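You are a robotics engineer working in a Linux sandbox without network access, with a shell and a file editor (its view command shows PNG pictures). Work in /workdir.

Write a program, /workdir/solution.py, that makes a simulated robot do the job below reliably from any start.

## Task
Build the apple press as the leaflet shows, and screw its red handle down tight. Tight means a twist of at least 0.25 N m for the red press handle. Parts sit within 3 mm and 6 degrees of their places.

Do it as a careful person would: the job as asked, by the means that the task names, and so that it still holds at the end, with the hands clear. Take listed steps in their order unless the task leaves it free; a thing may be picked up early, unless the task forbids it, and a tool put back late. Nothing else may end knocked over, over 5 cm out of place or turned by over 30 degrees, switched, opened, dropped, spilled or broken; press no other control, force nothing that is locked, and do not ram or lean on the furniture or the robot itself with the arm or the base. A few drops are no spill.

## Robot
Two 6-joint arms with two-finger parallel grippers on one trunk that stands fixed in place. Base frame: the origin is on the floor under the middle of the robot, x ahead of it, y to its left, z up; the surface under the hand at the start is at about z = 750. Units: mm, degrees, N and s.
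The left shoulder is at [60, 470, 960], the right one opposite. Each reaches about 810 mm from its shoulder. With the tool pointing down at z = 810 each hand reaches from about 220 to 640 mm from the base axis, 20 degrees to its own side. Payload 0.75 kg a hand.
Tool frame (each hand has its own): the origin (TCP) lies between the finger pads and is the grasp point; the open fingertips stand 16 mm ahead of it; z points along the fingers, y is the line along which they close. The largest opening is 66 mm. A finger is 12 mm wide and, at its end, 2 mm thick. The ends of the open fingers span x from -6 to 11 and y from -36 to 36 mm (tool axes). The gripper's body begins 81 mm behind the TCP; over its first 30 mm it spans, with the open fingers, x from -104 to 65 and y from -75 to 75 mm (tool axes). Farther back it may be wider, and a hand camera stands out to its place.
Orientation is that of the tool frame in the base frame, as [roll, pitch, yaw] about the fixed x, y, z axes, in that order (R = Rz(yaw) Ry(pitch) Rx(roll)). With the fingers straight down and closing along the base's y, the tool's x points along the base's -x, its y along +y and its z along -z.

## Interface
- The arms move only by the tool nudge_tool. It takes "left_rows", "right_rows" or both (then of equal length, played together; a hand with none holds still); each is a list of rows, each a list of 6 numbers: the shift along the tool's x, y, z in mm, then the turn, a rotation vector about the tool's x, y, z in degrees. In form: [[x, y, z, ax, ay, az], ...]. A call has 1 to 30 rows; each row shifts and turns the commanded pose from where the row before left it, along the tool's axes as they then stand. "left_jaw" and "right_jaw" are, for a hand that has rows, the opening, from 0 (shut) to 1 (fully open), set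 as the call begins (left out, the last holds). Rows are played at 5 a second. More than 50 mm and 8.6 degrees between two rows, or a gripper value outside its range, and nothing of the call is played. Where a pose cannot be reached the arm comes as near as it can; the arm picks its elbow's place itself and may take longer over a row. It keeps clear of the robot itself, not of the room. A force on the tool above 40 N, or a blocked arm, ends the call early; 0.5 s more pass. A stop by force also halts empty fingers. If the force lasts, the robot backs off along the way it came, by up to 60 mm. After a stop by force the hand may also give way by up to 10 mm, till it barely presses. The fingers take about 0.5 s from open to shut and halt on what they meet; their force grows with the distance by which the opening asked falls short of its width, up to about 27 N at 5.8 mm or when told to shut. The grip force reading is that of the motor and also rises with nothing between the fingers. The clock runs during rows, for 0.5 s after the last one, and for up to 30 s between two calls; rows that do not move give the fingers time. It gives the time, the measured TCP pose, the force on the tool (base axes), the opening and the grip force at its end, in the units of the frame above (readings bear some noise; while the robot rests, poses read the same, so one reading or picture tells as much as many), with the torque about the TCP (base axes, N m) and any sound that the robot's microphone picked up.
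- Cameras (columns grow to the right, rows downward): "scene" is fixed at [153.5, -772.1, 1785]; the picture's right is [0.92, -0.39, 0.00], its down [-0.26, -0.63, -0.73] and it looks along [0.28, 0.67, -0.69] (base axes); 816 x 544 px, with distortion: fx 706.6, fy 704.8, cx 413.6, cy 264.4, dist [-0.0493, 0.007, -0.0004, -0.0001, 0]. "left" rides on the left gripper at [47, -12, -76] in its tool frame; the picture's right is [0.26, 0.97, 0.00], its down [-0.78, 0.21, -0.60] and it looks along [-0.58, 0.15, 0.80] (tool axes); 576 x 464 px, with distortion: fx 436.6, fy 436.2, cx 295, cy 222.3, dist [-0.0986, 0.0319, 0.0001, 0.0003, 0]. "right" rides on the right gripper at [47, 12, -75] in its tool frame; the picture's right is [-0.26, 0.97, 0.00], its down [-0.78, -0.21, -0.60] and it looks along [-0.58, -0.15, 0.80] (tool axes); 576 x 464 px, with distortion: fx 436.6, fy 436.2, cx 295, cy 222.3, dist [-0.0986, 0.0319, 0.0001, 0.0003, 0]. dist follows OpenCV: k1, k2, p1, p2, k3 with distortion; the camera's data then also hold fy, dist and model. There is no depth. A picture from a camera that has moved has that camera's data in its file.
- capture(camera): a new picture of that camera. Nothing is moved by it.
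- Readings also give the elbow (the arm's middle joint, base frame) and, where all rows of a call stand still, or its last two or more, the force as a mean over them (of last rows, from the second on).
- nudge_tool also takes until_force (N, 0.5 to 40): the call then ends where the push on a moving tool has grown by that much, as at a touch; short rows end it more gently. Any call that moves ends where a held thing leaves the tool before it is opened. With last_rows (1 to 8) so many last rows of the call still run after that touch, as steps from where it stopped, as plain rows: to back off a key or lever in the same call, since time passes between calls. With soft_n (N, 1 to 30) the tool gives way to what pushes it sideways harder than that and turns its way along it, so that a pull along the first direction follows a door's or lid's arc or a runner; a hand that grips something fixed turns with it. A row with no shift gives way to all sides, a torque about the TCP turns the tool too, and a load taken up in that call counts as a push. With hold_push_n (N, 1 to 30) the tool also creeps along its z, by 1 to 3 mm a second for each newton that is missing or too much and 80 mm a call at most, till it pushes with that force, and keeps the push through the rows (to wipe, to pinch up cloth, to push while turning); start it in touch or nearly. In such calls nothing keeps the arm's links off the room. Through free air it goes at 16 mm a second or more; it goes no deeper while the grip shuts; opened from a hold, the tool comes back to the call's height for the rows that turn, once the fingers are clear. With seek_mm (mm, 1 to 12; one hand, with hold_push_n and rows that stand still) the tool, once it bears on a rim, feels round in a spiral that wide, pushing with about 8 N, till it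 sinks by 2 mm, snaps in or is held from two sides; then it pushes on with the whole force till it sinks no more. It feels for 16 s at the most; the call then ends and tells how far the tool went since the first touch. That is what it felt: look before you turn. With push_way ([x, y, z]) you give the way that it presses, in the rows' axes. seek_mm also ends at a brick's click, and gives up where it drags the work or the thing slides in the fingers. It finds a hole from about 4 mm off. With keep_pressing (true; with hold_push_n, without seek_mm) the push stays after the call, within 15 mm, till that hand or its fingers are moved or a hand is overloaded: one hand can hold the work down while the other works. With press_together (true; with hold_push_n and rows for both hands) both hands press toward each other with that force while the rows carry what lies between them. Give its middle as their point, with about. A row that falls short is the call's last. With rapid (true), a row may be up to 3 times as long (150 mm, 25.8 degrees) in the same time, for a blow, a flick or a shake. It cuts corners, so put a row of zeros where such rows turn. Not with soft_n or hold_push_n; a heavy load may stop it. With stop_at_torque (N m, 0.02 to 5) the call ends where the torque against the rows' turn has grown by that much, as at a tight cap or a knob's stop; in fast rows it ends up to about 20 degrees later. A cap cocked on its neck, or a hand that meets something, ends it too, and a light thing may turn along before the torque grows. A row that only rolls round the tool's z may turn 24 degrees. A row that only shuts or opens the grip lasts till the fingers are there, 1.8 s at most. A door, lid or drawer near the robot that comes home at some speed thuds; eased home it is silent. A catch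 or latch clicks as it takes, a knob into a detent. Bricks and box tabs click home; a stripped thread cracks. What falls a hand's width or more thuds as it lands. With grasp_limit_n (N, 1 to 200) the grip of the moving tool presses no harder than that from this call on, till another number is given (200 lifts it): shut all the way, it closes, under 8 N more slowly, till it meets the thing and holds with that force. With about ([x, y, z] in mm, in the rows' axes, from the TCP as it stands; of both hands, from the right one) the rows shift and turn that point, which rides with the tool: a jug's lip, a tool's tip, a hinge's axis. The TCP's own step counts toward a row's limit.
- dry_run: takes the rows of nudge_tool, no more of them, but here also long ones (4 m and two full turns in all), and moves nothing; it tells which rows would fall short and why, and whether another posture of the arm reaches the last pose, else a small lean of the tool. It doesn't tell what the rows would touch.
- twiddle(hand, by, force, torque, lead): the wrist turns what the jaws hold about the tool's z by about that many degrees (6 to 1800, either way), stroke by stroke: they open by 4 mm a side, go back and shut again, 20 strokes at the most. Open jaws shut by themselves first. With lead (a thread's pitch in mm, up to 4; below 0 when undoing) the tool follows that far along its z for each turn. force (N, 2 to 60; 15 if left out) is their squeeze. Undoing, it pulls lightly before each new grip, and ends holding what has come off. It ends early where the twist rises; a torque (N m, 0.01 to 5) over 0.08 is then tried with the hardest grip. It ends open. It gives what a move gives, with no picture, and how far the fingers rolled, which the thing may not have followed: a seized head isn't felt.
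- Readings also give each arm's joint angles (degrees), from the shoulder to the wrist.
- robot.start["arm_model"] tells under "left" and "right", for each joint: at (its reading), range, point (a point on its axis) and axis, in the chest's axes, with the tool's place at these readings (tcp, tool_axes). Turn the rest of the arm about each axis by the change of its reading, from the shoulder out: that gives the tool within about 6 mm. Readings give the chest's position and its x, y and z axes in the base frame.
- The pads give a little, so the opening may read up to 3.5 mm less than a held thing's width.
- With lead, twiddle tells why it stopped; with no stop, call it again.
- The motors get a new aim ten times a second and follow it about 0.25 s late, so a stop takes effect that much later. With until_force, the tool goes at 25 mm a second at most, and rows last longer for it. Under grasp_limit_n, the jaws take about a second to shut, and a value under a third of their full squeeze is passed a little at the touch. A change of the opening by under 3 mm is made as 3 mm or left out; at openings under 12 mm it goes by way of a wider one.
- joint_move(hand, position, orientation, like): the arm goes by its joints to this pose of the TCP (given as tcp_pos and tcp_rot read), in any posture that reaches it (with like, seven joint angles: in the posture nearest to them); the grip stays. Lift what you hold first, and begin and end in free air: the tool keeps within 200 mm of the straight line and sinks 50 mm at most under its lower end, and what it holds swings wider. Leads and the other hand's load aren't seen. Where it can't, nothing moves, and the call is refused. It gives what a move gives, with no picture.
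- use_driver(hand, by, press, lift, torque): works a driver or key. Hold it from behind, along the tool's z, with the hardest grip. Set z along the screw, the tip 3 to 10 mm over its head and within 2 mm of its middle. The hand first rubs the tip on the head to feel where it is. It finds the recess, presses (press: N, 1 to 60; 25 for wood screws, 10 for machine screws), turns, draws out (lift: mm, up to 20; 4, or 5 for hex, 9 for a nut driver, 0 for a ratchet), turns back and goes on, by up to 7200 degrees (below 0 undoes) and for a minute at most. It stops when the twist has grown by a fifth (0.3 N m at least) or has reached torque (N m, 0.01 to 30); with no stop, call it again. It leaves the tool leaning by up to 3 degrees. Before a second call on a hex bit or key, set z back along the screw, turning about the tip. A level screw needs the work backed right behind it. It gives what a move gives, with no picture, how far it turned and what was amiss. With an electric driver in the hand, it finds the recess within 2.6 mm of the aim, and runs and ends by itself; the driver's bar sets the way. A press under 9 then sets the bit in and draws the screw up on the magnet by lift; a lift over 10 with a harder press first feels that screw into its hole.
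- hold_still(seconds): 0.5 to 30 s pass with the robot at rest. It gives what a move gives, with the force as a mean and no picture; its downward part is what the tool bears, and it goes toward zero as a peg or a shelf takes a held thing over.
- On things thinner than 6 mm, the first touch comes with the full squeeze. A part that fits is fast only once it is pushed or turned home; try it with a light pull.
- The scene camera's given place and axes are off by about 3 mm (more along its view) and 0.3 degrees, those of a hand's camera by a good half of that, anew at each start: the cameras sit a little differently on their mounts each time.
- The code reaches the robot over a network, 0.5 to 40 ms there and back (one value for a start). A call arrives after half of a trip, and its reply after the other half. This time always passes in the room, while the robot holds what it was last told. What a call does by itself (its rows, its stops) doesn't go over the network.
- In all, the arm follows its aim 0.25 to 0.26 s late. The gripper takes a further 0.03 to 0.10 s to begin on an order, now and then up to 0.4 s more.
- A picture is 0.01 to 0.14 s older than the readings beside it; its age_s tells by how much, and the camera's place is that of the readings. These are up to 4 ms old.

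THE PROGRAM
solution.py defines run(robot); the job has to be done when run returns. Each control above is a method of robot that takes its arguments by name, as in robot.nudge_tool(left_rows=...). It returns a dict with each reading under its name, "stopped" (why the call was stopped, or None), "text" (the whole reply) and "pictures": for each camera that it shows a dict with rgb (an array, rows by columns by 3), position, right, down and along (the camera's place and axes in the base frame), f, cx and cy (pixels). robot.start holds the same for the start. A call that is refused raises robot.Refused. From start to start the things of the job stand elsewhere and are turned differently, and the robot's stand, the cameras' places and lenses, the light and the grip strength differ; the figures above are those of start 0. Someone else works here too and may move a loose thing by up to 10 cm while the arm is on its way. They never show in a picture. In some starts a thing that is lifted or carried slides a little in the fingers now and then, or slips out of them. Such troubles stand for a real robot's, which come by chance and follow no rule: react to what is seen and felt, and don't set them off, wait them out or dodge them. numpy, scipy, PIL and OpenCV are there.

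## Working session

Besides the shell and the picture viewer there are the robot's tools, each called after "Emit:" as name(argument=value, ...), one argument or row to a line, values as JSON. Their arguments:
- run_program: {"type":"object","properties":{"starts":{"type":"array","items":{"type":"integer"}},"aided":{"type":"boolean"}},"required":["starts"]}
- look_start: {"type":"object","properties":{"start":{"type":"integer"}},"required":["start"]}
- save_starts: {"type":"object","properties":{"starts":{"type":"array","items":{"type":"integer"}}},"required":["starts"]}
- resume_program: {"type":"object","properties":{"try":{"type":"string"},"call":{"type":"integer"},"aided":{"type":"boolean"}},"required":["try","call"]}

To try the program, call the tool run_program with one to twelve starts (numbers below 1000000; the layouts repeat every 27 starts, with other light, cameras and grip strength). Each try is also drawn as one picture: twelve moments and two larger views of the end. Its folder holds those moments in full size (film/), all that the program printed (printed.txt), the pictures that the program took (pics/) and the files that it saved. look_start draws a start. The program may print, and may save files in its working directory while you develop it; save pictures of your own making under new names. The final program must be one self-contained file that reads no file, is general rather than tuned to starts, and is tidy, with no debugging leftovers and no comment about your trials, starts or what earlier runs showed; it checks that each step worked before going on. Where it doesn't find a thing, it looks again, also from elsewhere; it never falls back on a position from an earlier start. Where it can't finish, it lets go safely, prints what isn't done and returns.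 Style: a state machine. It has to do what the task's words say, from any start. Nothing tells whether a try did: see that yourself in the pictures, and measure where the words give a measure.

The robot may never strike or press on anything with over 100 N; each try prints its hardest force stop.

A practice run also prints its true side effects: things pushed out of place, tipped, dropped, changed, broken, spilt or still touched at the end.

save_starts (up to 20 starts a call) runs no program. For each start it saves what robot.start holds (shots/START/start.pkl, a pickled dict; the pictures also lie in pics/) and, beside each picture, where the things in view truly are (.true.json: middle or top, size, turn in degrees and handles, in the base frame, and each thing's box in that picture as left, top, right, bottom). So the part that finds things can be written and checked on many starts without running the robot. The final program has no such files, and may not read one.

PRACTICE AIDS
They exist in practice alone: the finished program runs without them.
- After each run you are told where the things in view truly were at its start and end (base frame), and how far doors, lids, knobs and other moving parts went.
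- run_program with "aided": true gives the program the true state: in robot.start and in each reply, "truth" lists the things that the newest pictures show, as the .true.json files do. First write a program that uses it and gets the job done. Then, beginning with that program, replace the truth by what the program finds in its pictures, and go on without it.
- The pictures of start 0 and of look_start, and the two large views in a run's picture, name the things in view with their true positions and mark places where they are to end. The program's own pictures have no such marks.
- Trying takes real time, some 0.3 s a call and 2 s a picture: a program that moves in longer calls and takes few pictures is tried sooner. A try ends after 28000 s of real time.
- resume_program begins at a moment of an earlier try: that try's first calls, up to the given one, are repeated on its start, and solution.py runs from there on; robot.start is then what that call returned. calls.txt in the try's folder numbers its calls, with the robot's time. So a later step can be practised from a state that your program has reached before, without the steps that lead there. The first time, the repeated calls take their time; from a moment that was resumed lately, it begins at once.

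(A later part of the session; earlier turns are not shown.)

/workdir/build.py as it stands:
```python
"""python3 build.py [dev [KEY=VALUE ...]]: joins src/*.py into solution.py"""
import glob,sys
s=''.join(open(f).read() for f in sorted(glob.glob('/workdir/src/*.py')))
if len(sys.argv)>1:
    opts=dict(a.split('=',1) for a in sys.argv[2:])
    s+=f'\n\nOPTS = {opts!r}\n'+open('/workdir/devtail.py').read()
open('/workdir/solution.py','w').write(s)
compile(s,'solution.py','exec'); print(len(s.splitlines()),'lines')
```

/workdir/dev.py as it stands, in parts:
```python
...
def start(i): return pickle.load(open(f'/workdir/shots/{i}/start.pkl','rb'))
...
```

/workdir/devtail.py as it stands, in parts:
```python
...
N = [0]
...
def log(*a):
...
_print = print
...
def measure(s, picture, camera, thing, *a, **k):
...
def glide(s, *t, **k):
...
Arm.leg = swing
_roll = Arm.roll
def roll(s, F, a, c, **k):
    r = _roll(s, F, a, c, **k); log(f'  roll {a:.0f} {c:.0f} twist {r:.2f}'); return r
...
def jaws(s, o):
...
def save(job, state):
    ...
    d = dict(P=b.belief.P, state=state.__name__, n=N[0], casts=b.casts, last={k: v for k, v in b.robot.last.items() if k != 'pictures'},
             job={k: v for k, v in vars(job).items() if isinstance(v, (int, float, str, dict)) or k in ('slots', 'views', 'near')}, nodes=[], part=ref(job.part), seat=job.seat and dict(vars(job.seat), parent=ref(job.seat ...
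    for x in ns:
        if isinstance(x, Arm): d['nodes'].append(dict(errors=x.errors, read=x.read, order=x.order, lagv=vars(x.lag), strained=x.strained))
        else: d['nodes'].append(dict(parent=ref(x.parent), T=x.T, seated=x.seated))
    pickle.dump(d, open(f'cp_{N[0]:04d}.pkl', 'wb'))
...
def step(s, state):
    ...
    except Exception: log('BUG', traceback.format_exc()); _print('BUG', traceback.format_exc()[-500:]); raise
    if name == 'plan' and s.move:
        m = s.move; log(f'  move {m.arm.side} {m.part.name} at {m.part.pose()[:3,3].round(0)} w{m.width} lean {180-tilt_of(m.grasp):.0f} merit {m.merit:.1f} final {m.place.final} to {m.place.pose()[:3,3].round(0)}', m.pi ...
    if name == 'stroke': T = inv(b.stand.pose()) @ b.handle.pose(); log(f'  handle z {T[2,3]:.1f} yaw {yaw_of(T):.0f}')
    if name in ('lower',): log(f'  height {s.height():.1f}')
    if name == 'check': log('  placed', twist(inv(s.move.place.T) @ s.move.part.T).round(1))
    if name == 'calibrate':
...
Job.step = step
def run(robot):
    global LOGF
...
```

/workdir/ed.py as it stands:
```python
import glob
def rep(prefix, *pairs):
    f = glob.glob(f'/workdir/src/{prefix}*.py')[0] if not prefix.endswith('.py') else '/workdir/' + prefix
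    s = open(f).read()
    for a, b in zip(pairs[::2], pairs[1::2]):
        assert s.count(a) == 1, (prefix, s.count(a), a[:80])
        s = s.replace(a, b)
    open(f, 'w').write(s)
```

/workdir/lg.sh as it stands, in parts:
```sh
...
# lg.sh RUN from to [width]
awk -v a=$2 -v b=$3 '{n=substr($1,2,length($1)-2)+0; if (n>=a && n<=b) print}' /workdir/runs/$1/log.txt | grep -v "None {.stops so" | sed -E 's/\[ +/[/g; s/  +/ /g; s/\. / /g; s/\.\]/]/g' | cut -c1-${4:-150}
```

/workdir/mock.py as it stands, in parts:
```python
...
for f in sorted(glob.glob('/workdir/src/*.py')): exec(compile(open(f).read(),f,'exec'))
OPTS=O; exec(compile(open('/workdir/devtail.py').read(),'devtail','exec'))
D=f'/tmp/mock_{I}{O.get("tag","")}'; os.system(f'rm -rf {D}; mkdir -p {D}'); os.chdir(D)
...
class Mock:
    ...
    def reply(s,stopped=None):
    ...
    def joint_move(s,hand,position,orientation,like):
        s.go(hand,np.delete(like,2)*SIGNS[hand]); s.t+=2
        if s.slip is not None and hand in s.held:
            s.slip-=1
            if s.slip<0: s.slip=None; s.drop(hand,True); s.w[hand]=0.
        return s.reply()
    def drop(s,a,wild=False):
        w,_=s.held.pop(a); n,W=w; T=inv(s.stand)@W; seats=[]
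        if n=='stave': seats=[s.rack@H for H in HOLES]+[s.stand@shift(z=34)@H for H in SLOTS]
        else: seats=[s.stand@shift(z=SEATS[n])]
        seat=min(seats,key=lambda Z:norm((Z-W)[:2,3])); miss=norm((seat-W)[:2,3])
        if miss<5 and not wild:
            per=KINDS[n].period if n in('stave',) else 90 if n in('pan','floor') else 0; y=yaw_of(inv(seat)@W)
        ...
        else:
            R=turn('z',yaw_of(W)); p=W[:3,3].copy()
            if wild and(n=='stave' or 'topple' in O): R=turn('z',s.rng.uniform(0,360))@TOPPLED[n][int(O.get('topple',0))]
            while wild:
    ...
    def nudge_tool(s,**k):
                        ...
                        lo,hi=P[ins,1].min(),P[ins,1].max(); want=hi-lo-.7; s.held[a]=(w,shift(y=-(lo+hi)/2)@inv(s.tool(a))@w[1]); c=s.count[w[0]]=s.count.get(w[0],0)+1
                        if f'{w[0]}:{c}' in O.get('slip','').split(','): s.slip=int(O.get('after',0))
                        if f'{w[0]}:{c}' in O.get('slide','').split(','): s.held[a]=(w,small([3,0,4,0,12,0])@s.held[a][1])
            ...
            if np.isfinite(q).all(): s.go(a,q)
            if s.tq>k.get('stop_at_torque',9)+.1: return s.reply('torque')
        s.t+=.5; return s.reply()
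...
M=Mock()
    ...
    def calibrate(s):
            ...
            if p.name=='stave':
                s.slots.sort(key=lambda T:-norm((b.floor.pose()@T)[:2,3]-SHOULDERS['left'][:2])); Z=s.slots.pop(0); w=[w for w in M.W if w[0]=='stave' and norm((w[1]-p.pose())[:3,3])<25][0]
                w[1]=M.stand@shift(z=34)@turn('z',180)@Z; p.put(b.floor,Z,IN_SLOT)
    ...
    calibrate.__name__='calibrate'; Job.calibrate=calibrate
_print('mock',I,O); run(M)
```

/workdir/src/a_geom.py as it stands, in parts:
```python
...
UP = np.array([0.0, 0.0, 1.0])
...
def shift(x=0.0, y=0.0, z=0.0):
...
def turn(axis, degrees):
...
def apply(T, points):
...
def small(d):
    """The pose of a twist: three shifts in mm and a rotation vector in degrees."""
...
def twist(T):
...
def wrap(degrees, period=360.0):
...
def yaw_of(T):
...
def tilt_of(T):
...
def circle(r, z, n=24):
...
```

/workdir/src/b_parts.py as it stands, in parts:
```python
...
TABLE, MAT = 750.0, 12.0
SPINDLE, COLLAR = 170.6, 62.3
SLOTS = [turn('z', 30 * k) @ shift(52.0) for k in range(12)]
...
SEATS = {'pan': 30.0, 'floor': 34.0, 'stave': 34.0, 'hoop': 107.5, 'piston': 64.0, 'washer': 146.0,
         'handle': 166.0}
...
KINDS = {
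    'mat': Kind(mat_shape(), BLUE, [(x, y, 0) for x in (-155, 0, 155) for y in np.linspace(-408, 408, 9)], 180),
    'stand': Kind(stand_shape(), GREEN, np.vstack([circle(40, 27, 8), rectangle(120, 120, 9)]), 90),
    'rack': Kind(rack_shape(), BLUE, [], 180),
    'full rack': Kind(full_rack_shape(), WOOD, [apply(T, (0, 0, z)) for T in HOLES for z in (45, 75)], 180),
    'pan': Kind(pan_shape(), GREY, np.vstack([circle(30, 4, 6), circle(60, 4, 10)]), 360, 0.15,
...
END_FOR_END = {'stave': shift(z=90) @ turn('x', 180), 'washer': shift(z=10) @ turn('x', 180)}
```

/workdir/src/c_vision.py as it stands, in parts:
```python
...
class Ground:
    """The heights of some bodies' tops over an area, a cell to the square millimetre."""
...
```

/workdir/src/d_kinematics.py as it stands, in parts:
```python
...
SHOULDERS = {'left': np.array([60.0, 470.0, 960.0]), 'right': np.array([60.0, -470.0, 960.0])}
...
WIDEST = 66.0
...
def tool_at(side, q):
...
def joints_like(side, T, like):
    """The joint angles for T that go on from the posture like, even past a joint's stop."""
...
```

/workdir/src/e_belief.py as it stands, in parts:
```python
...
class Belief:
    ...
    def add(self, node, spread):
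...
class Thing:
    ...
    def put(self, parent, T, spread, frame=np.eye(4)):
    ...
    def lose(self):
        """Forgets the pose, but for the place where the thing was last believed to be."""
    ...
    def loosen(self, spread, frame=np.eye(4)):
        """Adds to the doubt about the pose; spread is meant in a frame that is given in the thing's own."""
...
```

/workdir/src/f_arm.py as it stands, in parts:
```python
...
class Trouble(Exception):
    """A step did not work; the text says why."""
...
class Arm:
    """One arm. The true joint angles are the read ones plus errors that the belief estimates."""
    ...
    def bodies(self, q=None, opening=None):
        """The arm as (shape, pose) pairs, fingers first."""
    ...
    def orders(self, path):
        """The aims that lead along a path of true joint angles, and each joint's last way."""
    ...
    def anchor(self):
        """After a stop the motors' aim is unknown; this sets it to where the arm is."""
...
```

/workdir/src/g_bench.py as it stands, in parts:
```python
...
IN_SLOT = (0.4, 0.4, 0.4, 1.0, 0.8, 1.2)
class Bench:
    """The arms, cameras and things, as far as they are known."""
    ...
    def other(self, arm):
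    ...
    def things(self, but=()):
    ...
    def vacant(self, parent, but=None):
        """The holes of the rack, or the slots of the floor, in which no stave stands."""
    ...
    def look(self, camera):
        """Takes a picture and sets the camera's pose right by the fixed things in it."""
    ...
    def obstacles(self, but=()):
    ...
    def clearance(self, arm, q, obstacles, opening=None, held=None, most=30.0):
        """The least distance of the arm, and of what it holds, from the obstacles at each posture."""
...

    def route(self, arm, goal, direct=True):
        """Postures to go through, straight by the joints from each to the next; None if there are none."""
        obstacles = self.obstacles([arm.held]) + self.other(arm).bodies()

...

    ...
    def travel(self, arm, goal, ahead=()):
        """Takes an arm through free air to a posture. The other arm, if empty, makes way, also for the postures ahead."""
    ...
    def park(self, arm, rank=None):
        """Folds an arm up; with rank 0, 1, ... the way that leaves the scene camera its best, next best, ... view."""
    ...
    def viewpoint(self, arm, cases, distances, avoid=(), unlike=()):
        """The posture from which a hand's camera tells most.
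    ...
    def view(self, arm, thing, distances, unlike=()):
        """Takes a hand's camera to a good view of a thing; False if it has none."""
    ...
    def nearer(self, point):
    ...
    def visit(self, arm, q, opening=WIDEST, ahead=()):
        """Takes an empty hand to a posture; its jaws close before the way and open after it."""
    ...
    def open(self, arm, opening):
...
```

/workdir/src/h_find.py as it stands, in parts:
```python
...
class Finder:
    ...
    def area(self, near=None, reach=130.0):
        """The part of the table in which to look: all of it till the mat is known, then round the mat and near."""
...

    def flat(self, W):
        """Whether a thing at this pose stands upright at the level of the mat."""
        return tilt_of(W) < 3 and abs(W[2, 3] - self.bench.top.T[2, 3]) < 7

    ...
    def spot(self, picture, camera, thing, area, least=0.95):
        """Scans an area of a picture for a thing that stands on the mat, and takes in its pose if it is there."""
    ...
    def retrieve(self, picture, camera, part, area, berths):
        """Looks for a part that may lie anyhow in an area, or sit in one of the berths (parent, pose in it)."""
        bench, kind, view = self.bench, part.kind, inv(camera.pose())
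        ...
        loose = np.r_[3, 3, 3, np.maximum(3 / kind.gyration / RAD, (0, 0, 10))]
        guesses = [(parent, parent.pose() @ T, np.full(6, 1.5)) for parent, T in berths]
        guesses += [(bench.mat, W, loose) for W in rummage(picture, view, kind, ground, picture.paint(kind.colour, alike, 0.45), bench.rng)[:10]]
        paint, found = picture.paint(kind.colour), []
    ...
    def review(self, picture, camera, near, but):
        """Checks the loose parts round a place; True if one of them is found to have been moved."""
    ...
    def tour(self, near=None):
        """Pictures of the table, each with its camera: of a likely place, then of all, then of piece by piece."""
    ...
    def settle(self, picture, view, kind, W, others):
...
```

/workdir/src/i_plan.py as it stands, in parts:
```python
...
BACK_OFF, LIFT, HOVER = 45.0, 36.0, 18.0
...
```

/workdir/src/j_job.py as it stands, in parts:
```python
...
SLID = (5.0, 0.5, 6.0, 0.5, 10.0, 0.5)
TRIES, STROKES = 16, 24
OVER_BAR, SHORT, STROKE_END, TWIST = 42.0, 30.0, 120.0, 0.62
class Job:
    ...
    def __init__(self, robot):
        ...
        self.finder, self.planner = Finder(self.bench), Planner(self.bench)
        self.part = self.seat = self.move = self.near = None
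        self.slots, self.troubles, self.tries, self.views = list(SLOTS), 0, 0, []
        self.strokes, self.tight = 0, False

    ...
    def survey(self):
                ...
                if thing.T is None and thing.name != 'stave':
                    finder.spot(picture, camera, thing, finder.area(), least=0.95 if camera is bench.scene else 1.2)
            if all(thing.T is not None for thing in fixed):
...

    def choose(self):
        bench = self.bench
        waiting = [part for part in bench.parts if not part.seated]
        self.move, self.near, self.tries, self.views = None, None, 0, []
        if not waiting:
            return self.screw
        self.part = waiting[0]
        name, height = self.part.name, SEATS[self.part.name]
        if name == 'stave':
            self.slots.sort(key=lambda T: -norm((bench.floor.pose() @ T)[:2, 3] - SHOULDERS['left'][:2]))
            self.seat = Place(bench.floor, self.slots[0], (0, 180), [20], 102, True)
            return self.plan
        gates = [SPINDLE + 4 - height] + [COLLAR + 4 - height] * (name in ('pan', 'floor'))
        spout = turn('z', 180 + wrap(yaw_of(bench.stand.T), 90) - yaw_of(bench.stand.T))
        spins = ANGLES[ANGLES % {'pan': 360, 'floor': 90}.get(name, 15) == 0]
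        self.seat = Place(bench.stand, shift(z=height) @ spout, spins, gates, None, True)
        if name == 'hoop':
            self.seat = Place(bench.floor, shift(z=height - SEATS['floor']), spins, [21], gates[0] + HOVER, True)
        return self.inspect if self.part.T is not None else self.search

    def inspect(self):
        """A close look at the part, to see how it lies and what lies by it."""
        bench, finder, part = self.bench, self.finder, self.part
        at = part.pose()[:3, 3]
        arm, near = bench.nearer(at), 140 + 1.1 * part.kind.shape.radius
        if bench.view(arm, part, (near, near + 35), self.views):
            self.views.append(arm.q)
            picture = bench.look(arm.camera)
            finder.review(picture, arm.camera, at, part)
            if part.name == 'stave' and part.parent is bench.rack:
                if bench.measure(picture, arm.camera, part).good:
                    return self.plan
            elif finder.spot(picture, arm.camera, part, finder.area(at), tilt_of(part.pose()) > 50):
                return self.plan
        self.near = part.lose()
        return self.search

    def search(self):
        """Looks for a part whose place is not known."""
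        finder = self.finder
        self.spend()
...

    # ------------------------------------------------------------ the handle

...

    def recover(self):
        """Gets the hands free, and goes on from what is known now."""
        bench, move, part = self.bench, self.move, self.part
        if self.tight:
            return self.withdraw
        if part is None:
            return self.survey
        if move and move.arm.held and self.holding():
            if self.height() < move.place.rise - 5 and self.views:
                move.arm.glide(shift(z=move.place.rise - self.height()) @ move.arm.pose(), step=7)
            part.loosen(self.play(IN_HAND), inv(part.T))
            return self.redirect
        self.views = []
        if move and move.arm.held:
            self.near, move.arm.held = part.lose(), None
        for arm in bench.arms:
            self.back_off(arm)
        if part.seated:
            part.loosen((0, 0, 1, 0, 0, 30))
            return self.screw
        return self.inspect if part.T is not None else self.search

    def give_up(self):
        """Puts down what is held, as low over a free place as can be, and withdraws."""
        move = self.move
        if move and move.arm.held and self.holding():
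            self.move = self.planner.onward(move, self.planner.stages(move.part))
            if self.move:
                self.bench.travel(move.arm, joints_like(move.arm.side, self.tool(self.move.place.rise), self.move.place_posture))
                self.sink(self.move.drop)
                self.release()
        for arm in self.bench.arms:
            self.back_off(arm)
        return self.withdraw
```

```bash
cd /workdir && cat > /tmp/e3.py <<'EOF'
from ed import rep
s = open('/workdir/src/j_job.py').read()
a, b = s.index('    def choose(self):'), s.index('    # ------------------------------------------------------------ the handle')
s = s[:a] + '''    def choose(self):
        bench = self.bench
        waiting = [part for part in bench.parts if not part.seated]
        self.move, self.tour, self.tries, self.views = None, None, 0, []
        if not waiting:
            return self.screw
        self.part = waiting[0]
        name, height = self.part.name, SEATS[self.part.name]
        if name == 'stave':
            slot = max(bench.vacant(bench.floor), key=lambda T: norm((bench.floor.pose() @ T)[:2, 3] - SHOULDERS['left'][:2]))
            self.seat = Place(bench.floor, slot, (0, 180), [98, 20], 104, True)
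            return self.plan
        gates = [SPINDLE + 4 - height] + [COLLAR + 4 - height] * (name in ('pan', 'floor'))
        spout = turn('z', 180 + wrap(yaw_of(bench.stand.T), 90) - yaw_of(bench.stand.T))
        spins = ANGLES[ANGLES % {'pan': 360, 'floor': 90}.get(name, 15) == 0]
        self.seat = Place(bench.stand, shift(z=height) @ spout, spins, gates, None, True)
        if name == 'hoop':
            self.seat = Place(bench.floor, shift(z=height - SEATS['floor']), spins, gates + [21], None, True)
        return self.inspect if self.part.T is not None else self.search

    def berths(self):
        """The places into which the part may have fallen by itself."""
        bench = self.bench
        if self.part.name != 'stave':
            return [self.seat]
        return [Place(parent, T, [0], [0], final=parent is bench.floor)
                for parent in (bench.rack, bench.floor) for T in bench.vacant(parent, self.part)]

    def book(self, place):
        """Notes that the part is in a place, and gives the next state."""
        if self.part.name == 'stave' and place.parent is not self.bench.mat:
            self.part.put(place.parent, place.T, IN_SLOT)
        self.part.seated = place.final
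        return self.choose if place.final else self.plan

    def inspect(self):
        """A close look at the part, to see how it lies and what lies by it."""
        bench, finder, part = self.bench, self.finder, self.part
        at = part.pose()[:3, 3]
        arm, near = bench.nearer(at), 140 + 1.1 * part.kind.shape.radius
        if bench.view(arm, part, (near, near + 35), self.views):
            self.views.append(arm.q)
            picture = bench.look(arm.camera)
            finder.review(picture, arm.camera, at, part)
            if (part.parent is not bench.top and bench.track(picture, arm.camera, part, ASKEW, pose(part.kind.shape.middle)).good
                    or part.name != 'stave' and finder.spot(picture, arm.camera, part, finder.area(at))):
                return next((self.book(berth) for berth in self.berths() if berth.holds(part)), self.plan)
            if finder.retrieve(picture, arm.camera, part, finder.area(at), self.berths()) and len(self.views) < 4:
                return self.inspect
        part.lose()
        return self.search

    def search(self):
        """Looks on for a part whose place is not known; a stave that is not found soon is left till the last."""
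        finder, part = self.finder, self.part
        self.spend()
        self.tour, self.views = self.tour or finder.tour(part.near), []
        for looks, (picture, camera) in enumerate(self.tour):
            if (finder.retrieve(picture, camera, part, finder.area(camera=camera), self.berths())
                    or part.name != 'stave' and finder.spot(picture, camera, part, finder.area(), 1.05)):
                return self.inspect
            if looks > 5 and self.likes():
                return self.plan
        self.tour = None
        raise Trouble(f'the {part.name} is not found')

    def spend(self):
        """Counts a try at the present part."""
        self.tries += 1
        if self.tries >= TRIES:
            raise Trouble(f'too many tries at the {self.part.name}')

    def likes(self):
        """The parts of the present kind that wait in a known place."""
        return [part for part in self.bench.parts if part.name == self.part.name and not part.seated and part.T is not None]

    def plan(self):
        """Chooses the next move; a stave that lies about comes before those in the rack."""
        self.spend()
        racked = [part for part in self.likes() if part.parent is self.bench.rack]
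        groups = [[part] for part in self.likes() if part not in racked] + [racked] * bool(racked)
        if not groups:
            return self.search
        self.move = next(filter(None, (self.planner.plan(parts, self.seat) for parts in groups)), None)
        if self.move is None:
            self.part = groups[0][0]
            raise Trouble(f'no way to take the {self.part.name} to its place')
        self.part, self.views, self.tour = self.move.part, [], None
        return self.approach

    def approach(self):
        """Takes the hand over the part for a last look at it."""
        bench, finder, move = self.bench, self.finder, self.move
        arm, part = move.arm, move.part
        at = part.pose()[:3, 3]
        hover = joints_like(arm.side, part.pose() @ move.grasp @ shift(z=-BACK_OFF), move.pick_posture)
        wide = bench.clearance(arm, hover[None], bench.obstacles(), WIDEST)[0] > 8
        way = np.linspace(move.pick_posture, move.place_posture, 6)
        bench.visit(arm, hover, WIDEST if wide else move.opening, way)
        picture = bench.look(arm.camera)
        if not bench.measure(picture, arm.camera, part).good:
            raise Trouble(f'the {part.name} is not where it was')
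        return self.plan if finder.review(picture, arm.camera, at, part) else self.grasp

    def take(self, opening):
        """Goes in with the jaws this wide, and shuts them on the part."""
        move = self.move
        arm, part = move.arm, move.part
        tool = part.pose() @ move.grasp
        self.bench.open(arm, opening)
        arm.settle(tool @ shift(z=-BACK_OFF), tool @ shift(z=-22), within=2.5)
        arm.settle(tool, within=1.3)
        arm.jaws(0)
        if not move.width - 4.5 < arm.opening < move.width + 3 or arm.opening < 0.6:
            arm.jaws(opening)
            raise Trouble(f'the fingers missed the {part.name}')
        part.put(arm, inv(move.grasp), self.play(IN_HAND), move.grasp)
        arm.held, move.width = part, arm.opening
        return tool

    def grasp(self):
        """Takes the part and lifts it; from under the pan or its spout it is first drawn out."""
        bench, arm, part = self.bench, self.move.arm, self.part
        way = bench.way_out(part, LIFT)
        tool = pose(way) @ self.take(self.move.opening)
        self.shift_held(*[tool] * bool(way.any()), shift(z=LIFT) @ tool)
        return self.carry

    def play(self, spread):
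        """How loosely a part sits in the fingers: the farther off its middle it is held, the more it droops."""
        droop = 0.08 * abs(inv(self.move.grasp)[1, 3]) + 1.0 * (self.part.name != 'stave')
        return np.add(spread, (0, 0, 0, droop, droop / 3, droop / 3))

    def tool(self, height, offset=np.eye(4)):
        """The tool's pose that puts the held part this high over its place."""
        return self.move.place.pose() @ shift(z=height) @ offset @ self.move.place.rest @ inv(self.part.T)

    def hover(self, height, within):
        self.move.arm.settle(self.tool(height), within=within, point=self.part.T[:3, 3])

    def height(self):
        return self.move.place.offset(self.part)[2, 3]

    def holding(self):
        return self.move.arm.opening > max(0.5 * self.move.width, self.move.width - 5)

    def shift_held(self, *targets, **options):
        stopped = self.move.arm.glide(*targets, step=7, **options)
        if not self.holding():
            raise Trouble(f'the {self.part.name} has left the fingers')
        if stopped:
            raise Trouble(f'the {self.part.name} has met something')

    def postures(self, *heights):
        return [joints_like(self.move.arm.side, self.tool(height), self.move.place_posture) for height in heights]

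    def carry(self):
        """Takes the part over its place."""
        over, down = self.postures(self.move.place.rise, self.move.drop)
        self.bench.travel(self.move.arm, over, [down])
        if not self.holding():
            raise Trouble(f'the {self.part.name} has left the fingers')
        return self.post

    def post(self):
        """Takes the other hand to where it can watch the part go down."""
        bench, arm, place = self.bench, self.move.arm, self.move.place
        heights = (place.rise, place.gates[-1] + 8, self.move.drop)
        postures = self.postures(*heights)
        cases = [(self.part, place.pose() @ shift(z=height) @ place.rest, arm.bodies(q)) for height, q in zip(heights[:2], postures)]
        cases.append((place.parent, place.parent.pose(), arm.bodies(postures[0])))
        leaving = joints_like(arm.side, self.tool(0) @ shift(z=-BACK_OFF), postures[2])
        q = bench.viewpoint(bench.other(arm), cases[:2 + (place.parent is not bench.mat)], (200, 250, 310, 380),
                            arm.bodies(postures[2]) + arm.bodies(leaving, WIDEST), self.views)
        if q is None:
            raise Trouble(f'no view of the held {self.part.name}')
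        self.views.append(q)
        bench.visit(bench.other(arm), q)
        return self.lower if self.move.stalls else self.align

    def watch(self):
        """Measures the held part with the other hand's camera and, if that shows little of it, with the hand's own.

        Gives the other hand's picture, or None if the part is not seen.
        """
        bench, part, arm = self.bench, self.part, self.move.arm
        pictures, seen = [], 0
        for camera in [bench.other(arm).camera] + [arm.camera] * int(arm.opening > 15):
            if seen < 65:
                pictures.append(bench.look(camera))
                fit = bench.track(pictures[-1], camera, part, self.play(SLID), inv(part.T), 24)
                seen += fit.count * fit.good
        return pictures[0] if seen else None

    def align(self):
        """Sees how the part sits in the fingers, and that its place is still free."""
        bench, move = self.bench, self.move
        picture = self.watch()
        if picture is None:
            raise Trouble(f'the held {self.part.name} is not seen')
        slid = twist(self.part.T @ move.grasp)
        crowded = not move.place.final and self.finder.review(picture, bench.other(move.arm).camera,
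                                                              move.place.pose()[:3, 3], self.part)
        if crowded or norm(slid[:3]) > 5 or norm(slid[3:]) > 8:
            return self.redirect
        self.hover(move.place.rise, 2.0)
        return self.lower

    def redirect(self):
        """Finds the way on for the part as it now sits in the fingers: as before or, after many tries, aside."""
        place = self.move.place
        self.spend()
        stages = self.planner.stages(self.part, place.rest if tilt_of(place.rest) else None)
        stages.sort(key=lambda stage: norm((stage.pose() - place.pose())[:2, 3]))
        first = [self.seat] if place.final else stages[:1]
        places = first + stages if len(self.views) < 4 else stages[not place.final:] + first
        onward = self.planner.onward(self.move, places + list(self.planner.layings(self.part, self.part.pose())))
        if onward is None:
            raise Trouble(f'no place for the held {self.part.name}')
        if onward.place.final != place.final:
            self.views = []
        self.move = onward
        return self.carry

    def sink(self, height, push=0.0):
        """Lowers the part in stages, the first a short one; False where the hand is held up."""
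        for stage in np.r_[np.arange(self.height() - 12, height + 9, -30), height]:
            for _ in range(2):
                self.shift_held(self.tool(stage), push=push * (stage == height), free=stage > self.move.drop)
                if self.height() < stage + 4:
                    break
            else:
                return False
        return True

    def wiggle(self, height):
        """Works the part about a little under a light push; True once it has gone down."""
        for reach in (1.5, 3.0):
            level = self.height() - 5
            self.shift_held(*[self.tool(level, small(np.r_[reach * c, reach * s, 0, reach * s / 2, -reach * c / 2, reach * c * s * 2]))
                              for c, s, _ in circle(1, 0, 8)], free=False)
            if self.height() < level + 2 and self.sink(height, 3):
                return True
        return False

    def lower(self):
        """One leg down: lines the part up at a gate, and lowers it to the next or into its place."""
        move, height = self.move, self.height()
        gates = [gate for gate in move.place.gates if gate < height + 22]
        if not gates or move.stalls and gates[0] < height:
            gates.insert(0, height + 5)
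        goal = gates[1] + 6 if gates[1:] else move.drop
        self.hover(gates[0], 0.9)
        if move.stalls and self.watch():
            self.hover(gates[0], 0.9)
        down = self.sink(goal, 3 * (not gates[1:])) or self.wiggle(goal)
        may_pivot = norm(move.grasp[:2, 3]) > 30 and move.place.final
        if (gates[1:] or may_pivot or not down) and self.watch():
            down = self.height() < goal + 4 + 4 * len(gates[1:]) and tilt_of(move.place.offset(self.part)) < 6
        if not down:
            raise Trouble(f'the {self.part.name} is held up {self.height():.0f} mm over its place')
        move.stalls = 0
        return self.lower if gates[1:] else self.release

    def release(self):
        move = self.move
        arm = move.arm
        arm.glide(arm.pose(), free=False)
        arm.jaws(release_opening(move.width + 1))
        arm.held = None
        self.part.put(move.place.parent, move.place.T @ move.place.rest, (0.8, 0.8, 3, 1.2, 1.2, 2))
        arm.glide(arm.pose() @ shift(z=-BACK_OFF), step=6)
        return self.check

    def check(self):
        """Looks whether the part is in its place; from elsewhere too, if it does not seem so."""
        bench, part, place = self.bench, self.part, self.move.place
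        arm, self.views = bench.other(self.move.arm), []
        for attempt in range(3):
            if attempt:
                part.put(place.parent, place.T, (1, 1, 5, 3, 3, 3))
                bench.park(bench.other(arm))
                bench.view(arm, part, (200, 250, 310), self.views)
            self.views.append(arm.q)
            good = bench.track(bench.look(arm.camera), arm.camera, part, COCKED).good
            if good and place.holds(part):
                return self.book(place)
            if not place.final:
                return self.inspect
            arm = bench.other(arm) if attempt else arm
        off = place.offset(part)
        if good and norm(off[:2, 3]) < 6 and self.tries < TRIES / 2:
            return self.reseat
        if good and norm(off[:3, 3]) < 6:
            return self.book(place)
        raise Trouble(f'the {part.name} is not in its place')

    def reseat(self):
        """Takes hold of a part that has not gone all the way down, to work it home."""
        move = self.move
        self.spend()
        opening = release_opening(move.width + 3)
        hover = self.part.pose() @ move.grasp @ shift(z=-BACK_OFF)
        self.bench.visit(move.arm, joints_like(move.arm.side, hover, move.place_posture), opening)
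        self.take(opening)
        self.views, move.stalls = [], 1
        return self.post

''' + s[b:]
a, b = s.index('    def recover(self):'), s.index('def run(robot):')
s = s[:a] + '''    def recover(self):
        """Gets the hands free, and goes on from what is known now."""
        bench, part = self.bench, self.part
        if self.tight:
            return self.withdraw
        if part is None:
            return self.survey
        if self.move and self.move.arm.held:
            return self.persist
        self.views = []
        for arm in bench.arms:
            self.back_off(arm)
        if part.seated:
            part.loosen((0, 0, 1, 0, 0, 30))
            return self.screw
        return self.inspect if part.T is not None else self.search

    def persist(self):
        """Goes on after a trouble with the part in hand: by where it is, and by whether it is still held."""
        move, part = self.move, self.part
        arm, place = move.arm, move.place
        arm.jaws(0)
        off, height = place.offset(part), self.height()
        in_line = norm(off[:2, 3]) < 10 and height < place.gates[0] + 6
        if not self.holding():
            if in_line:
                return self.release
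            arm.held, self.views, self.tour = None, [], None
            part.lose()
            arm.glide(arm.pose() @ shift(z=-BACK_OFF), step=6)
            return self.search
        part.loosen(self.play(IN_HAND), inv(part.T))
        if in_line:
            move.stalls += 1
            if move.stalls < 3:
                return self.lower
            if part.name != 'stave' and height < place.gates[0] - 12:
                return self.release
            self.shift_held(shift(z=place.rise - height) @ arm.pose())
        return self.redirect

    def give_up(self):
        """Puts down what is held, as low over a free place as can be, and withdraws."""
        move, planner = self.move, self.planner
        if move and move.arm.held and self.holding():
            places = planner.stages(self.part) + list(planner.layings(self.part, self.part.pose()))
            self.move = planner.onward(move, places) or move
            self.carry()
            self.sink(self.move.drop)
            self.release()
        for arm in self.bench.arms:
            self.back_off(arm)
        return self.withdraw


''' + s[b:]
open('/workdir/src/j_job.py', 'w').write(s)
rep('j_', "TRIES, STROKES = 16, 24", "COCKED, ASKEW = (2.0, 2.0, 11.0, 8.0, 8.0, 4.0), (5.0, 5.0, 5.0, 6.0, 6.0, 8.0)\nTRIES, STROKES = 24, 24",
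"""        self.part = self.seat = self.move = self.near = None
        self.slots, self.troubles, self.tries, self.views = list(SLOTS), 0, 0, []
""", """        self.part = self.seat = self.move = self.tour = None
        self.troubles, self.tries, self.views = 0, 0, []
""", "finder.area(), least=0.95 if camera is bench.scene else 1.2)", "finder.area(), 0.95 if camera is bench.scene else 1.2)",
"finder.area(camera=camera)", "finder.area(finder.focus(camera), 220)")
rep('h_', """        guesses = [(parent, parent.pose() @ T, np.full(6, 1.5)) for parent, T in berths]
""", """        guesses = [(berth.parent, berth.pose(), np.full(6, 1.5)) for berth in berths]
""", "or sit in one of the berths (parent, pose in it).", "or sit in one of the places berths.",
'''    def flat(self, W):
''', '''    def focus(self, camera):
        """The point of the table that a hand's camera faces; None for the scene camera."""
        eye = camera.pose()
        return eye[:3, 3] + eye[:3, 2] * (eye[2, 3] - TABLE) / max(0.3, -eye[2, 2]) if camera.parent else None

    def flat(self, W):
''')
rep('g_', '''    def route(self, arm, goal, direct=True):
''', '''    def way_out(self, part, lift):
        """The least shift sideways after which a part can be lifted clear of the pan."""
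        ways = np.vstack([np.zeros(3)] + [circle(r, 4, 12) for r in (12, 24, 36, 48)])
        if not self.pan.seated or part.pose()[2, 3] > self.pan.pose()[2, 3]:
            return ways[0]
        path = np.concatenate([ways[:, None] * [[0.5], [1]], ways[:, None] + np.arange(6, lift + 1, 6)[:, None] * UP], axis=1)
        skin = apply(part.pose(), part.kind.skin)
        others = [(thing.kind.shape, thing.pose()) for thing in self.things([part, self.mat, self.rack])]
        gaps = self.gaps((path[:, :, None] + skin).reshape(-1, len(skin), 3), np.zeros(len(skin)), others, 3)
        gaps = gaps.reshape(len(ways), -1).min(axis=1)
        return ways[0 if gaps[0] > 0 else gaps.argmax()]

    def route(self, arm, goal, direct=True):
''')
rep('devtail.py', "or k in ('slots', 'views', 'near')}", "or k in ('views',)}",
"dict(parent=ref(x.parent), T=x.T, seated=x.seated)", "dict(parent=ref(x.parent), T=x.T, seated=x.seated, near=x.near)",
"    if name in ('lower',): log(f'  height {s.height():.1f}')\n    if name == 'check': log('  placed', twist(inv(s.move.place.T) @ s.move.part.T).round(1))",
"    if name == 'lower': log(f'  height {s.height():.1f}')\n    if name == 'check' and s.move: log('  placed', twist(s.move.place.offset(s.move.part)).round(1))",
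"    if name == 'plan' and s.move:\n", "    if name == 'redirect': log(f'  onward final {s.move.place.final} rest {tilt_of(s.move.place.rest):.0f} to', s.move.place.pose()[:3,3].round(0))\n    if name == 'plan' and nxt == s.approach:\n",
"final {m.place.final} to", "final {m.place.final} rest {tilt_of(m.place.rest):.0f} to",
"_roll = Arm.roll\n", '''_follow = Arm.follow
DROPS = {}
def follow(s, path):
    name = s.held.name; DROPS[name] = DROPS.get(name, 0) + 1; T = tool_at(s.side, path)[:, :3, 3]
    log(f'  follow {s.side[0]} {name} n{len(path)} from', s.pose()[:3, 3].round(0), 'to', T[-1].round(0), f'zmax {T[:,2].max():.0f} xmin {T[:,0].min():.0f}')
    rng = DROPS.setdefault('rng', np.random.default_rng(int(abs(s.robot.start['left_tcp_pos'][0] * 1000)) + int(OPTS.get('seed', 0))))
    odds = dict(x.split(':') for x in OPTS.get('drop', 'x:0').split(','))
    if len(path) > 3 and rng.random() < float(odds.get(name, 0)) and DROPS.get('did' + name, 0) < (3 if name == 'stave' else 1):
        DROPS['did' + name] = DROPS.get('did' + name, 0) + 1; k = int(rng.random() ** 1.5 * (len(path) - 2)) + 1
        s.anchor(); orders, _ = s.orders(path); s.play(orders[:k]); log('  FORCED DROP', name, s.held.pose()[:3, 3].round(0))
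        s.play(orders[k:k + 2], **{s.side + '_jaw': min(1, (s.opening + 12) / WIDEST)}); raise Trouble('forced drop')
    _follow(s, path)
Arm.follow = follow
_lane = Bench.lane
def lane(s, arm, goal):
    r = _lane(s, arm, goal)
    if r is None: log('  NO LANE')
    return r
Bench.lane = lane
_track = Bench.track
def track(s, picture, camera, thing, *a, **k):
    T = thing.T; fit = _track(s, picture, camera, thing, *a, **k); d = twist(inv(T) @ thing.T)
    if norm(d[:3]) > 4 or norm(d[3:5]) > 5: log('  shifted', thing.name, d.round(1))
    return fit
Bench.track = track
_roll = Arm.roll
''')
rep('mock.py', "@TOPPLED[n][int(O.get('topple',0))]", "@pose(R=KINDS[n].toppled[int(O.get('topple',0))%len(KINDS[n].toppled)][:3,:3])",
"if wild and(n=='stave' or 'topple' in O)", "if wild and(n=='stave' or 'topple' in O and KINDS[n].toppled)",
"s.slots.sort(key=lambda T:-norm((b.floor.pose()@T)[:2,3]-SHOULDERS['left'][:2])); Z=s.slots.pop(0);", "Z=max(b.vacant(b.floor),key=lambda T:norm((b.floor.pose()@T)[:2,3]-SHOULDERS['left'][:2]));",
"""        if s.slip is not None and hand in s.held:
            s.slip-=1
            if s.slip<0: s.slip=None; s.drop(hand,True); s.w[hand]=0.
""", "",
"""            if s.tq>k.get""", """            if s.slip is not None and a in s.held:
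                s.slip-=1
                if s.slip<0: s.slip=None; s.drop(a,True); s.w[a]=0.; return s.reply('the held thing left the tool')
            if s.tq>k.get""", "s.slip=int(O.get('after',0))", "s.slip=int(O.get('after',14))",
"            R=turn('z',yaw_of(W)); p=W[:3,3].copy()\n", "            R=turn('z',yaw_of(W)) if tilt_of(W)<45 else pose(R=W[:3,:3]); p=W[:3,3].copy()\n",
"        if miss<5 and not wild:", "        if miss<5 and not wild and tilt_of(W)<20:")
EOF
PYTHONPATH=/workdir python3 /tmp/e3.py; python3 build.py; (time timeout 560 python3 mock.py 12 troubles=4 skip=11 slip=stave:1 > /tmp/m1.txt 2>&1) 2>&1 | grep real & (timeout 560 python3 mock.py 13 troubles=4 stop=3 > /tmp/m2.txt 2>&1); wait; cat /tmp/m1.txt /tmp/m2.txt | cut -c1-400
```

```text
2293 lines
real	1m36.490s
mock 12 {'troubles': '4', 'skip': '11', 'slip': 'stave:1'}
BUG 0, in step
    if not r.size: continue
    ^^^^^^
  File "/workdir/src/j_job.py", line 96, in inspect
    elif finder.spot(picture, arm.camera, part, finder.area(at), tilt_of(part.pose()) > 50):
         ~~~~~~~~~~~^^^^^^^^^^^^^^^^^^^^^^^^^^^^^^^^^^^^^^^^^^^^^^^^^^^^^^^^^^^^^^^^^^^^^^^
  File "/workdir/src/h_find.py", line 56, in spot
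    T = inv(bench.top.pose()) @ camera.pose() @ fit.T
                                                ^^^^^
AttributeError: 'NoneType' object has no attribute 'T'

[189] inspect: 'NoneType' object has no attribute 'T'
BUG 0, in step
    if not r.size: continue
    ^^^^^^
  File "/workdir/src/j_job.py", line 96, in inspect
    elif finder.spot(picture, arm.camera, part, finder.area(at), tilt_of(part.pose()) > 50):
         ~~~~~~~~~~~^^^^^^^^^^^^^^^^^^^^^^^^^^^^^^^^^^^^^^^^^^^^^^^^^^^^^^^^^^^^^^^^^^^^^^^
  File "/workdir/src/h_find.py", line 56, in spot
    T = inv(bench.top.pose()) @ camera.pose() @ fit.T
                                                ^^^^^
AttributeError: 'NoneType' object has no attribute 'T'

[191] inspect: 'NoneType' object has no attribute 'T'
BUG 0, in step
    if not r.size: continue
    ^^^^^^
  File "/workdir/src/j_job.py", line 96, in inspect
    elif finder.spot(picture, arm.camera, part, finder.area(at), tilt_of(part.pose()) > 50):
         ~~~~~~~~~~~^^^^^^^^^^^^^^^^^^^^^^^^^^^^^^^^^^^^^^^^^^^^^^^^^^^^^^^^^^^^^^^^^^^^^^^
  File "/workdir/src/h_find.py", line 56, in spot
    T = inv(bench.top.pose()) @ camera.pose() @ fit.T
                                                ^^^^^
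AttributeError: 'NoneType' object has no attribute 'T'

[193] inspect: 'NoneType' object has no attribute 'T'
BUG 0, in step
    if not r.size: continue
    ^^^^^^
  File "/workdir/src/j_job.py", line 96, in inspect
    elif finder.spot(picture, arm.camera, part, finder.area(at), tilt_of(part.pose()) > 50):
         ~~~~~~~~~~~^^^^^^^^^^^^^^^^^^^^^^^^^^^^^^^^^^^^^^^^^^^^^^^^^^^^^^^^^^^^^^^^^^^^^^^
  File "/workdir/src/h_find.py", line 56, in spot
    T = inv(bench.top.pose()) @ camera.pose() @ fit.T
                                                ^^^^^
AttributeError: 'NoneType' object has no attribute 'T'

[195] inspect: 'NoneType' object has no attribute 'T'
BUG 0, in step
    if not r.size: continue
    ^^^^^^
  File "/workdir/src/j_job.py", line 96, in inspect
    elif finder.spot(picture, arm.camera, part, finder.area(at), tilt_of(part.pose()) > 50):
         ~~~~~~~~~~~^^^^^^^^^^^^^^^^^^^^^^^^^^^^^^^^^^^^^^^^^^^^^^^^^^^^^^^^^^^^^^^^^^^^^^^
  File "/workdir/src/h_find.py", line 56, in spot
    T = inv(bench.top.pose()) @ camera.pose() @ fit.T
                                                ^^^^^
AttributeError: 'NoneType' object has no attribute 'T'

[197] inspect: 'NoneType' object has no attribute 'T'
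seated 15 troubles 5 real 95 cpu 98
mock 13 {'troubles': '4', 'stop': '3'}
seated 3 troubles 0 real 83 cpu 83Traceback (most recent call last):
  File "/tmp/e3.py", line 313, in <module>
    a, b = s.index('    def recover(self):'), s.index('def run(robot):')
                                              ~~~~~~~^^^^^^^^^^^^^^^^^^^
ValueError: substring not found
```

```bash
cd /workdir && sed -i "s/a, b = s.index('    def recover(self):'), s.index('def run(robot):')/a, b = s.index('    def recover(self):'), len(s)/" /tmp/e3.py && PYTHONPATH=/workdir python3 /tmp/e3.py && python3 - <<'EOF'
s=open('/workdir/src/j_job.py').read().rstrip()+'\n'; open('/workdir/src/j_job.py','w').write(s)
EOF
cat > mk.sh <<'EOF'
#!/bin/bash
# mk.sh "ARGS1" "ARGS2" ... : mock runs, two at a time, short output
printf '%s\n' "$@" | OMP_NUM_THREADS=1 OPENBLAS_NUM_THREADS=1 xargs -P2 -I{} sh -c 'timeout 550 python3 /workdir/mock.py {} 2>&1 | grep -v "^ *[\^~]*$" | awk "!s[\$0]++" | cut -c1-200 | (head -9; tail -2)'
EOF
chmod +x mk.sh; python3 build.py && ./mk.sh "12 troubles=3 skip=11 slip=stave:1" "13 troubles=3 stop=3"
```

```text
2373 lines
mock 13 {'troubles': '3', 'stop': '3'}
seated 3 troubles 0 real 73 cpu 73
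mock 12 {'troubles': '3', 'skip': '11', 'slip': 'stave:1'}
[48] carry: the left arm was stopped: the held thing left the tool
[448] The press is built and its handle is tight.
seated 18 troubles 1 real 145 cpu 143
```

```bash
cd /workdir && cat > ml.sh <<'EOF'
#!/bin/bash
# ml.sh DIR [a b]: digest of a log (mock dir or run folder)
f=$1/log.txt; [ -f $f ] || f=/workdir/runs/$1/log.txt
awk -v a=${2:-0} -v b=${3:-99999} '{n=substr($1,2,length($1)-2)+0; if (n>=a && n<=b) print}' $f | grep -E "PRINT|MOCK d|found|  move|onward|NO LANE|FORCED|shifted|cpu|REFUSED|BUG|${4:-zzzz}" | sed -E 's/\[ +/[/g; s/  +/ /g; s/\. / /g; s/\.\]/]/g' | cut -c1-${5:-115}
EOF
chmod +x ml.sh; ./ml.sh /tmp/mock_12 30 200 "follow"
```

```text
[36] cpu 12
[36] move left stave at [368 26 762] w8 lean 0 merit 8.8 final True rest 0 to [431 179 796] [-55 45 61 -0 74 35] [-
[47] follow l stave n8 from [367 23 882] to [432 177 983] zmax 992 xmin 375
[48] MOCK dropped stave from 138 at [306 146 766]
[48] PRINT carry: the left arm was stopped: the held thing left the tool
[55] found l stave n40 s0.82 [228.6 206.6 746.3] yaw -39.9 tilt 44.1
[58] found l stave n92 s0.90 [239.2 201.7 771.2] yaw -46.4 tilt 88.0
[62] found l stave n130 s0.87 [235.9 202.1 766.2] yaw -39.9 tilt 90.2
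[62] shifted stave [5 -1 -3 0.2 2.1 6.8]
[62] move left stave at [236 202 766] w20 lean 74 merit -0.3 final True rest 0 to [431 180 795] [-51 36 94 -5 65 -9
[71] NO LANE
[71] NO LANE
[89] MOCK dropped stave from 120 at [431 179 852]
[92] found r stave n58 s0.72 [430.2 178.1 764 ] yaw -5.0 tilt 0.7
[92] shifted stave [-1.5 -1.8 -30.6 0.7 -0.2 -5.4]
[97] found r stave n100 s0.68 [438.5 178.4 802.8] yaw -0.1 tilt 13.5
[97] shifted stave [6.9 -1.6 7.9 -7.1 11.5 -0.3]
[104] move left stave at [313 27 761] w8 lean 0 merit 8.1 final True rest 0 to [458 225 795] [-60 38 75 -0 67 -150]
[114] follow l stave n12 from [312 28 881] to [459 227 983] zmax 983 xmin 324
[131] move left stave at [368 -18 761] w8 lean 0 merit 6.8 final True rest 0 to [439 206 795] [-58 54 44 -0 82 -148
[144] follow l stave n11 from [367 -16 880] to [439 209 983] zmax 990 xmin 373
[169] found l hoop n175 s0.88 [471.1 3.9 761.1] yaw -8.3 tilt 0.0
[169] move left hoop at [471 4 761] w20 lean 12 merit 7.4 final True rest 0 to [484 181 869] [-50 54 59 -8 58 -144]
[178] follow l hoop n12 from [417 1 817] to [437 158 974] zmax 974 xmin 417
[199] found r piston n228 s0.95 [482.2 -184.8 761.3] yaw 0.0 tilt 0.1
[199] move right piston at [482 -185 761] w25.7 lean 0 merit 5.6 final False rest 0 to [341 -18 780] [34 39 74 -0 6
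[199] cpu 6
```

```bash
cd /workdir && cat > /tmp/e4.py <<'EOF'
from ed import rep
rep('mock.py', "        w,_=s.held.pop(a); n,W=w; T=inv(s.stand)@W; seats=[]\n", "        w,_=s.held.pop(a); n,W=w; seats=[]\n        if n in END_FOR_END and tilt_of(W)>135: W=w[1]=W@END_FOR_END[n]\n",
"_print('mock',I,O); run(M)", '''if 'throw' in O:
    _choose2=Job.choose; LEFT=[int(O.get('n',4))]; T0=[None]
    def choose(s):
        b=s.bench; name=O['throw']; p=s.part
        if T0[0]:
            w=T0[0][1]; _print(f'  -> {"ok" if p.seated else "FAILED"} calls {N[0]-T0[0][0]} tries {s.tries} true z {w[1][2,3]-762:.0f} tilt {tilt_of(w[1]):.0f} r {norm((w[1]-M.stand)[:2,3]):.0f}')
        else:
            _choose2(s); p=s.part; w=min([w for w in M.W if w[0]==name],key=lambda w:norm((w[1]-p.pose())[:3,3]))
        if not LEFT[0]: raise Done
        LEFT[0]-=1; p.seated=False; k=KINDS[name]; r=M.rng; M.held.clear()
        for a in b.arms: a.held=None; b.park(a)
        g=Ground([(KINDS[v[0]].shape,v[1]) for v in M.W if v is not w],np.array([150.,750,-400,700]),750.); mat=M.W[0][1][:3,3]
        while True:
            c=mat[:2]+r.uniform([-165,-400],[120,330 if name!='stave' else 100]); rest=([np.eye(4)]+k.toppled*2)[r.integers(1+2*len(k.toppled))] if name!='stave' else k.toppled[int(r.random()<.2)]
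            W=shift(*c)@turn('z',r.uniform(0,360))@Rotation_poses(r,300)@rest@pose(-k.shape.middle); W[0]=shift(*c)@turn('z',r.uniform(0,360))@rest@pose(-k.shape.middle)
            o=g.drop(k,W); z=apply(W,k.shape.middle[None])[:,0,2]; j=(z+o*3).argmin()
            if o[j]<8 and z[j]<762+62 and norm(c-M.stand[:2,3])>60: break
        w[1]=W[j]; m=apply(W[j],k.shape.middle); log('MOCK d throw',m.round(),f'tilt {tilt_of(W[j]):.0f}'); _print(f'[{N[0]}] throw',(m-M.stand[:3,3]).round(),f'tilt {tilt_of(W[j]):.0f}',end='')
        p.parent=p.T=None; p.near=m+r.normal(0,30,3); _choose2(s); s.part=p; T0[0]=(N[0],w)
        return s.search
    def Rotation_poses(r,n): W=np.tile(np.eye(4),(n,1,1)); W[:,:3,:3]=Rotation.from_rotvec(r.normal(0,.3,(n,3))*[1,1,0]).as_matrix(); return W
    choose.__name__='choose'; Job.choose=choose; Job.give_up=choose; Job.likes=lambda s:[s.part]*(s.part.T is not None); TRIES=10; OPTS['quiet']=1
_print('mock',I,O); run(M)''')
EOF
PYTHONPATH=/workdir python3 /tmp/e4.py; sed -i 's/(head -9; tail -2)/head -24/' mk.sh; ./mk.sh "12 skip=6 throw=stave n=9" "13 skip=11 throw=stave n=9"
```

```text
mock 13 {'skip': '11', 'throw': 'stave', 'n': '9', 'quiet': 1}
[40] throw [ -40. -240.   10.] tilt 90  -> ok calls 36 tries 2 true z 34 tilt 0 r 52
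[78] throw [ -88. -338.   13.] tilt 85  -> ok calls 114 tries 5 true z 34 tilt 0 r 52
[194] throw [-165.  -50.    4.] tilt 90  -> FAILED calls 16 tries 11 true z 4 tilt 90 r 215
[211] throw [-108. -215.   22.] tilt 90BUG n call
    reply = getattr(self.robot, control)(**arguments)
  File "devtail", line 18, in f
    t=[t for t in TR if n in t['name'] and n not in('washer','handle')]
  File "/workdir/mock.py", line 78, in nudge_tool
    assert norm(row[:3])<=50 and norm(row[3:])<=8.6,row
AssertionError: [-39.816034071577576, 0.07413084910356815, -4.50755495367207, -0.21771503284807014, -11.647996926454711, 1.7268234495856618]
  -> ok calls 69 tries 5 true z 34 tilt 0 r 52
[282] throw [-159.  -42.    4.] tilt 90  -> ok calls 57 tries 3 true z 34 tilt 0 r 52
[341] throw [-178.  -15.    4.] tilt 90  -> FAILED calls 133 tries 11 true z 6 tilt 91 r 237
[476] throw [ -91. -271.   17.] tilt 77  -> ok calls 66 tries 3 true z 34 tilt 0 r 52
[544] throw [52. 78. 37.] tilt 41  -> FAILED calls 16 tries 11 true z 3 tilt 41 r 121
[561] throw [-172.    6.   20.] tilt 90  -> ok calls 61 tries 3 true z 34 tilt 0 r 52
seated 12 troubles 13 real 299 cpu 296
```

```bash
cd /workdir && ./ml.sh /tmp/mock_13 194 260 | grep -v "  *File\|^\[[0-9]*\] cpu" | head -32; echo; ./ml.sh /tmp/mock_13 341 476 | grep -v "cpu" | head -24; echo; ./ml.sh /tmp/mock_12 | grep -c throw;  ./ml.sh /tmp/mock_12 | tail -5
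```

```text
[194] MOCK d throw [318 81 766] tilt 90
[198] found l stave n120 s0.89 [282.1 56.2 770.7] yaw 9.9 tilt 86.6
[201] found l stave n129 s0.67 [283.1 52.3 766.1] yaw -0.2 tilt 86.5
[201] shifted stave [5.7 -0.7 -2.2 2 1.4 -7.8]
[201] PRINT plan: no way to take the stave to its place
[204] PRINT plan: no way to take the stave to its place
[206] PRINT plan: no way to take the stave to its place
[208] PRINT plan: no way to take the stave to its place
[210] PRINT plan: too many tries at the stave
[211] MOCK d throw [375 -84 784] tilt 90
[214] found r stave n134 s0.96 [357 -125.4 784.1] yaw 66.3 tilt 90.0
[217] move right stave at [393 -43 784] w20 lean 50 merit -2.4 final False rest 0 to [313 -112 762] [45 28 116 -80 
[231] BUG Traceback (most recent call last):
[231] PRINT align: [-39.816034071577576, 0.07413084910356815, -4.50755495367207, -0.21771503284807014, -11.64799692
[232] onward final False rest 0 to [313 -112 762]
[232] NO LANE
[234] NO LANE
[247] move left stave at [313 -112 762] w8 lean 22 merit 6.4 final True rest 0 to [432 131 796] [-63 52 50 -11 58 3

[341] MOCK d throw [305 116 766] tilt 90
[345] found l stave n134 s0.79 [260.3 135.9 777.8] yaw -49.1 tilt 92.3
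[348] shifted stave [10.9 0.5 4.1 -0.1 -2.6 2 ]
[348] PRINT plan: no way to take the stave to its place
[350] found l stave n131 s0.88 [262 127.8 766.6] yaw -19.6 tilt 90.6
[350] move left stave at [349 103 766] w20 lean 90 merit 2.9 final False rest 90 to [304 192 762] [-57 28 109 -5 41
[367] MOCK dropped stave from 2 at [261 202 768]
[370] move left stave at [261 203 767] w20 lean 90 merit 4.5 final False rest 90 to [304 191 762] [-49 25 115 1 41 
[388] MOCK dropped stave from 0 at [257 205 768]
[391] move left stave at [344 181 766] w20 lean 90 merit 4.5 final False rest 90 to [303 192 763] [-51 22 120 -0 39
[410] MOCK dropped stave from 0 at [258 207 768]
[413] move left stave at [258 205 769] w20 lean 90 merit 5.3 final False rest 90 to [303 192 763] [-49 24 116 -1 41
[430] MOCK dropped stave from 0 at [258 206 767]
[433] move left stave at [345 181 767] w20 lean 90 merit 5.3 final False rest 90 to [303 192 763] [-51 22 120 -0 39
[450] MOCK dropped stave from 0 at [258 207 767]
[453] move left stave at [345 182 767] w20 lean 90 merit 5.1 final False rest 90 to [304 193 763] [-51 22 120 -0 39
[471] MOCK dropped stave from 1 at [258 207 768]
[474] PRINT plan: too many tries at the stave
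[476] MOCK d throw [392 -140 779] tilt 77

6
[650] found l stave n133 s0.86 [383.2 210.5 775.6] yaw 96.2 tilt 87.7
[653] found l stave n104 s0.92 [387.2 202.9 767.6] yaw 102.1 tilt 90.5
[653] shifted stave [7.9 -0.6 -8.7 0.4 2.9 6.6]
[653] move left stave at [387 203 768] w20 lean 50 merit -4.9 final False rest 0 to [313 -108 762] [-12 22 138 85 -
[661] NO LANE
```

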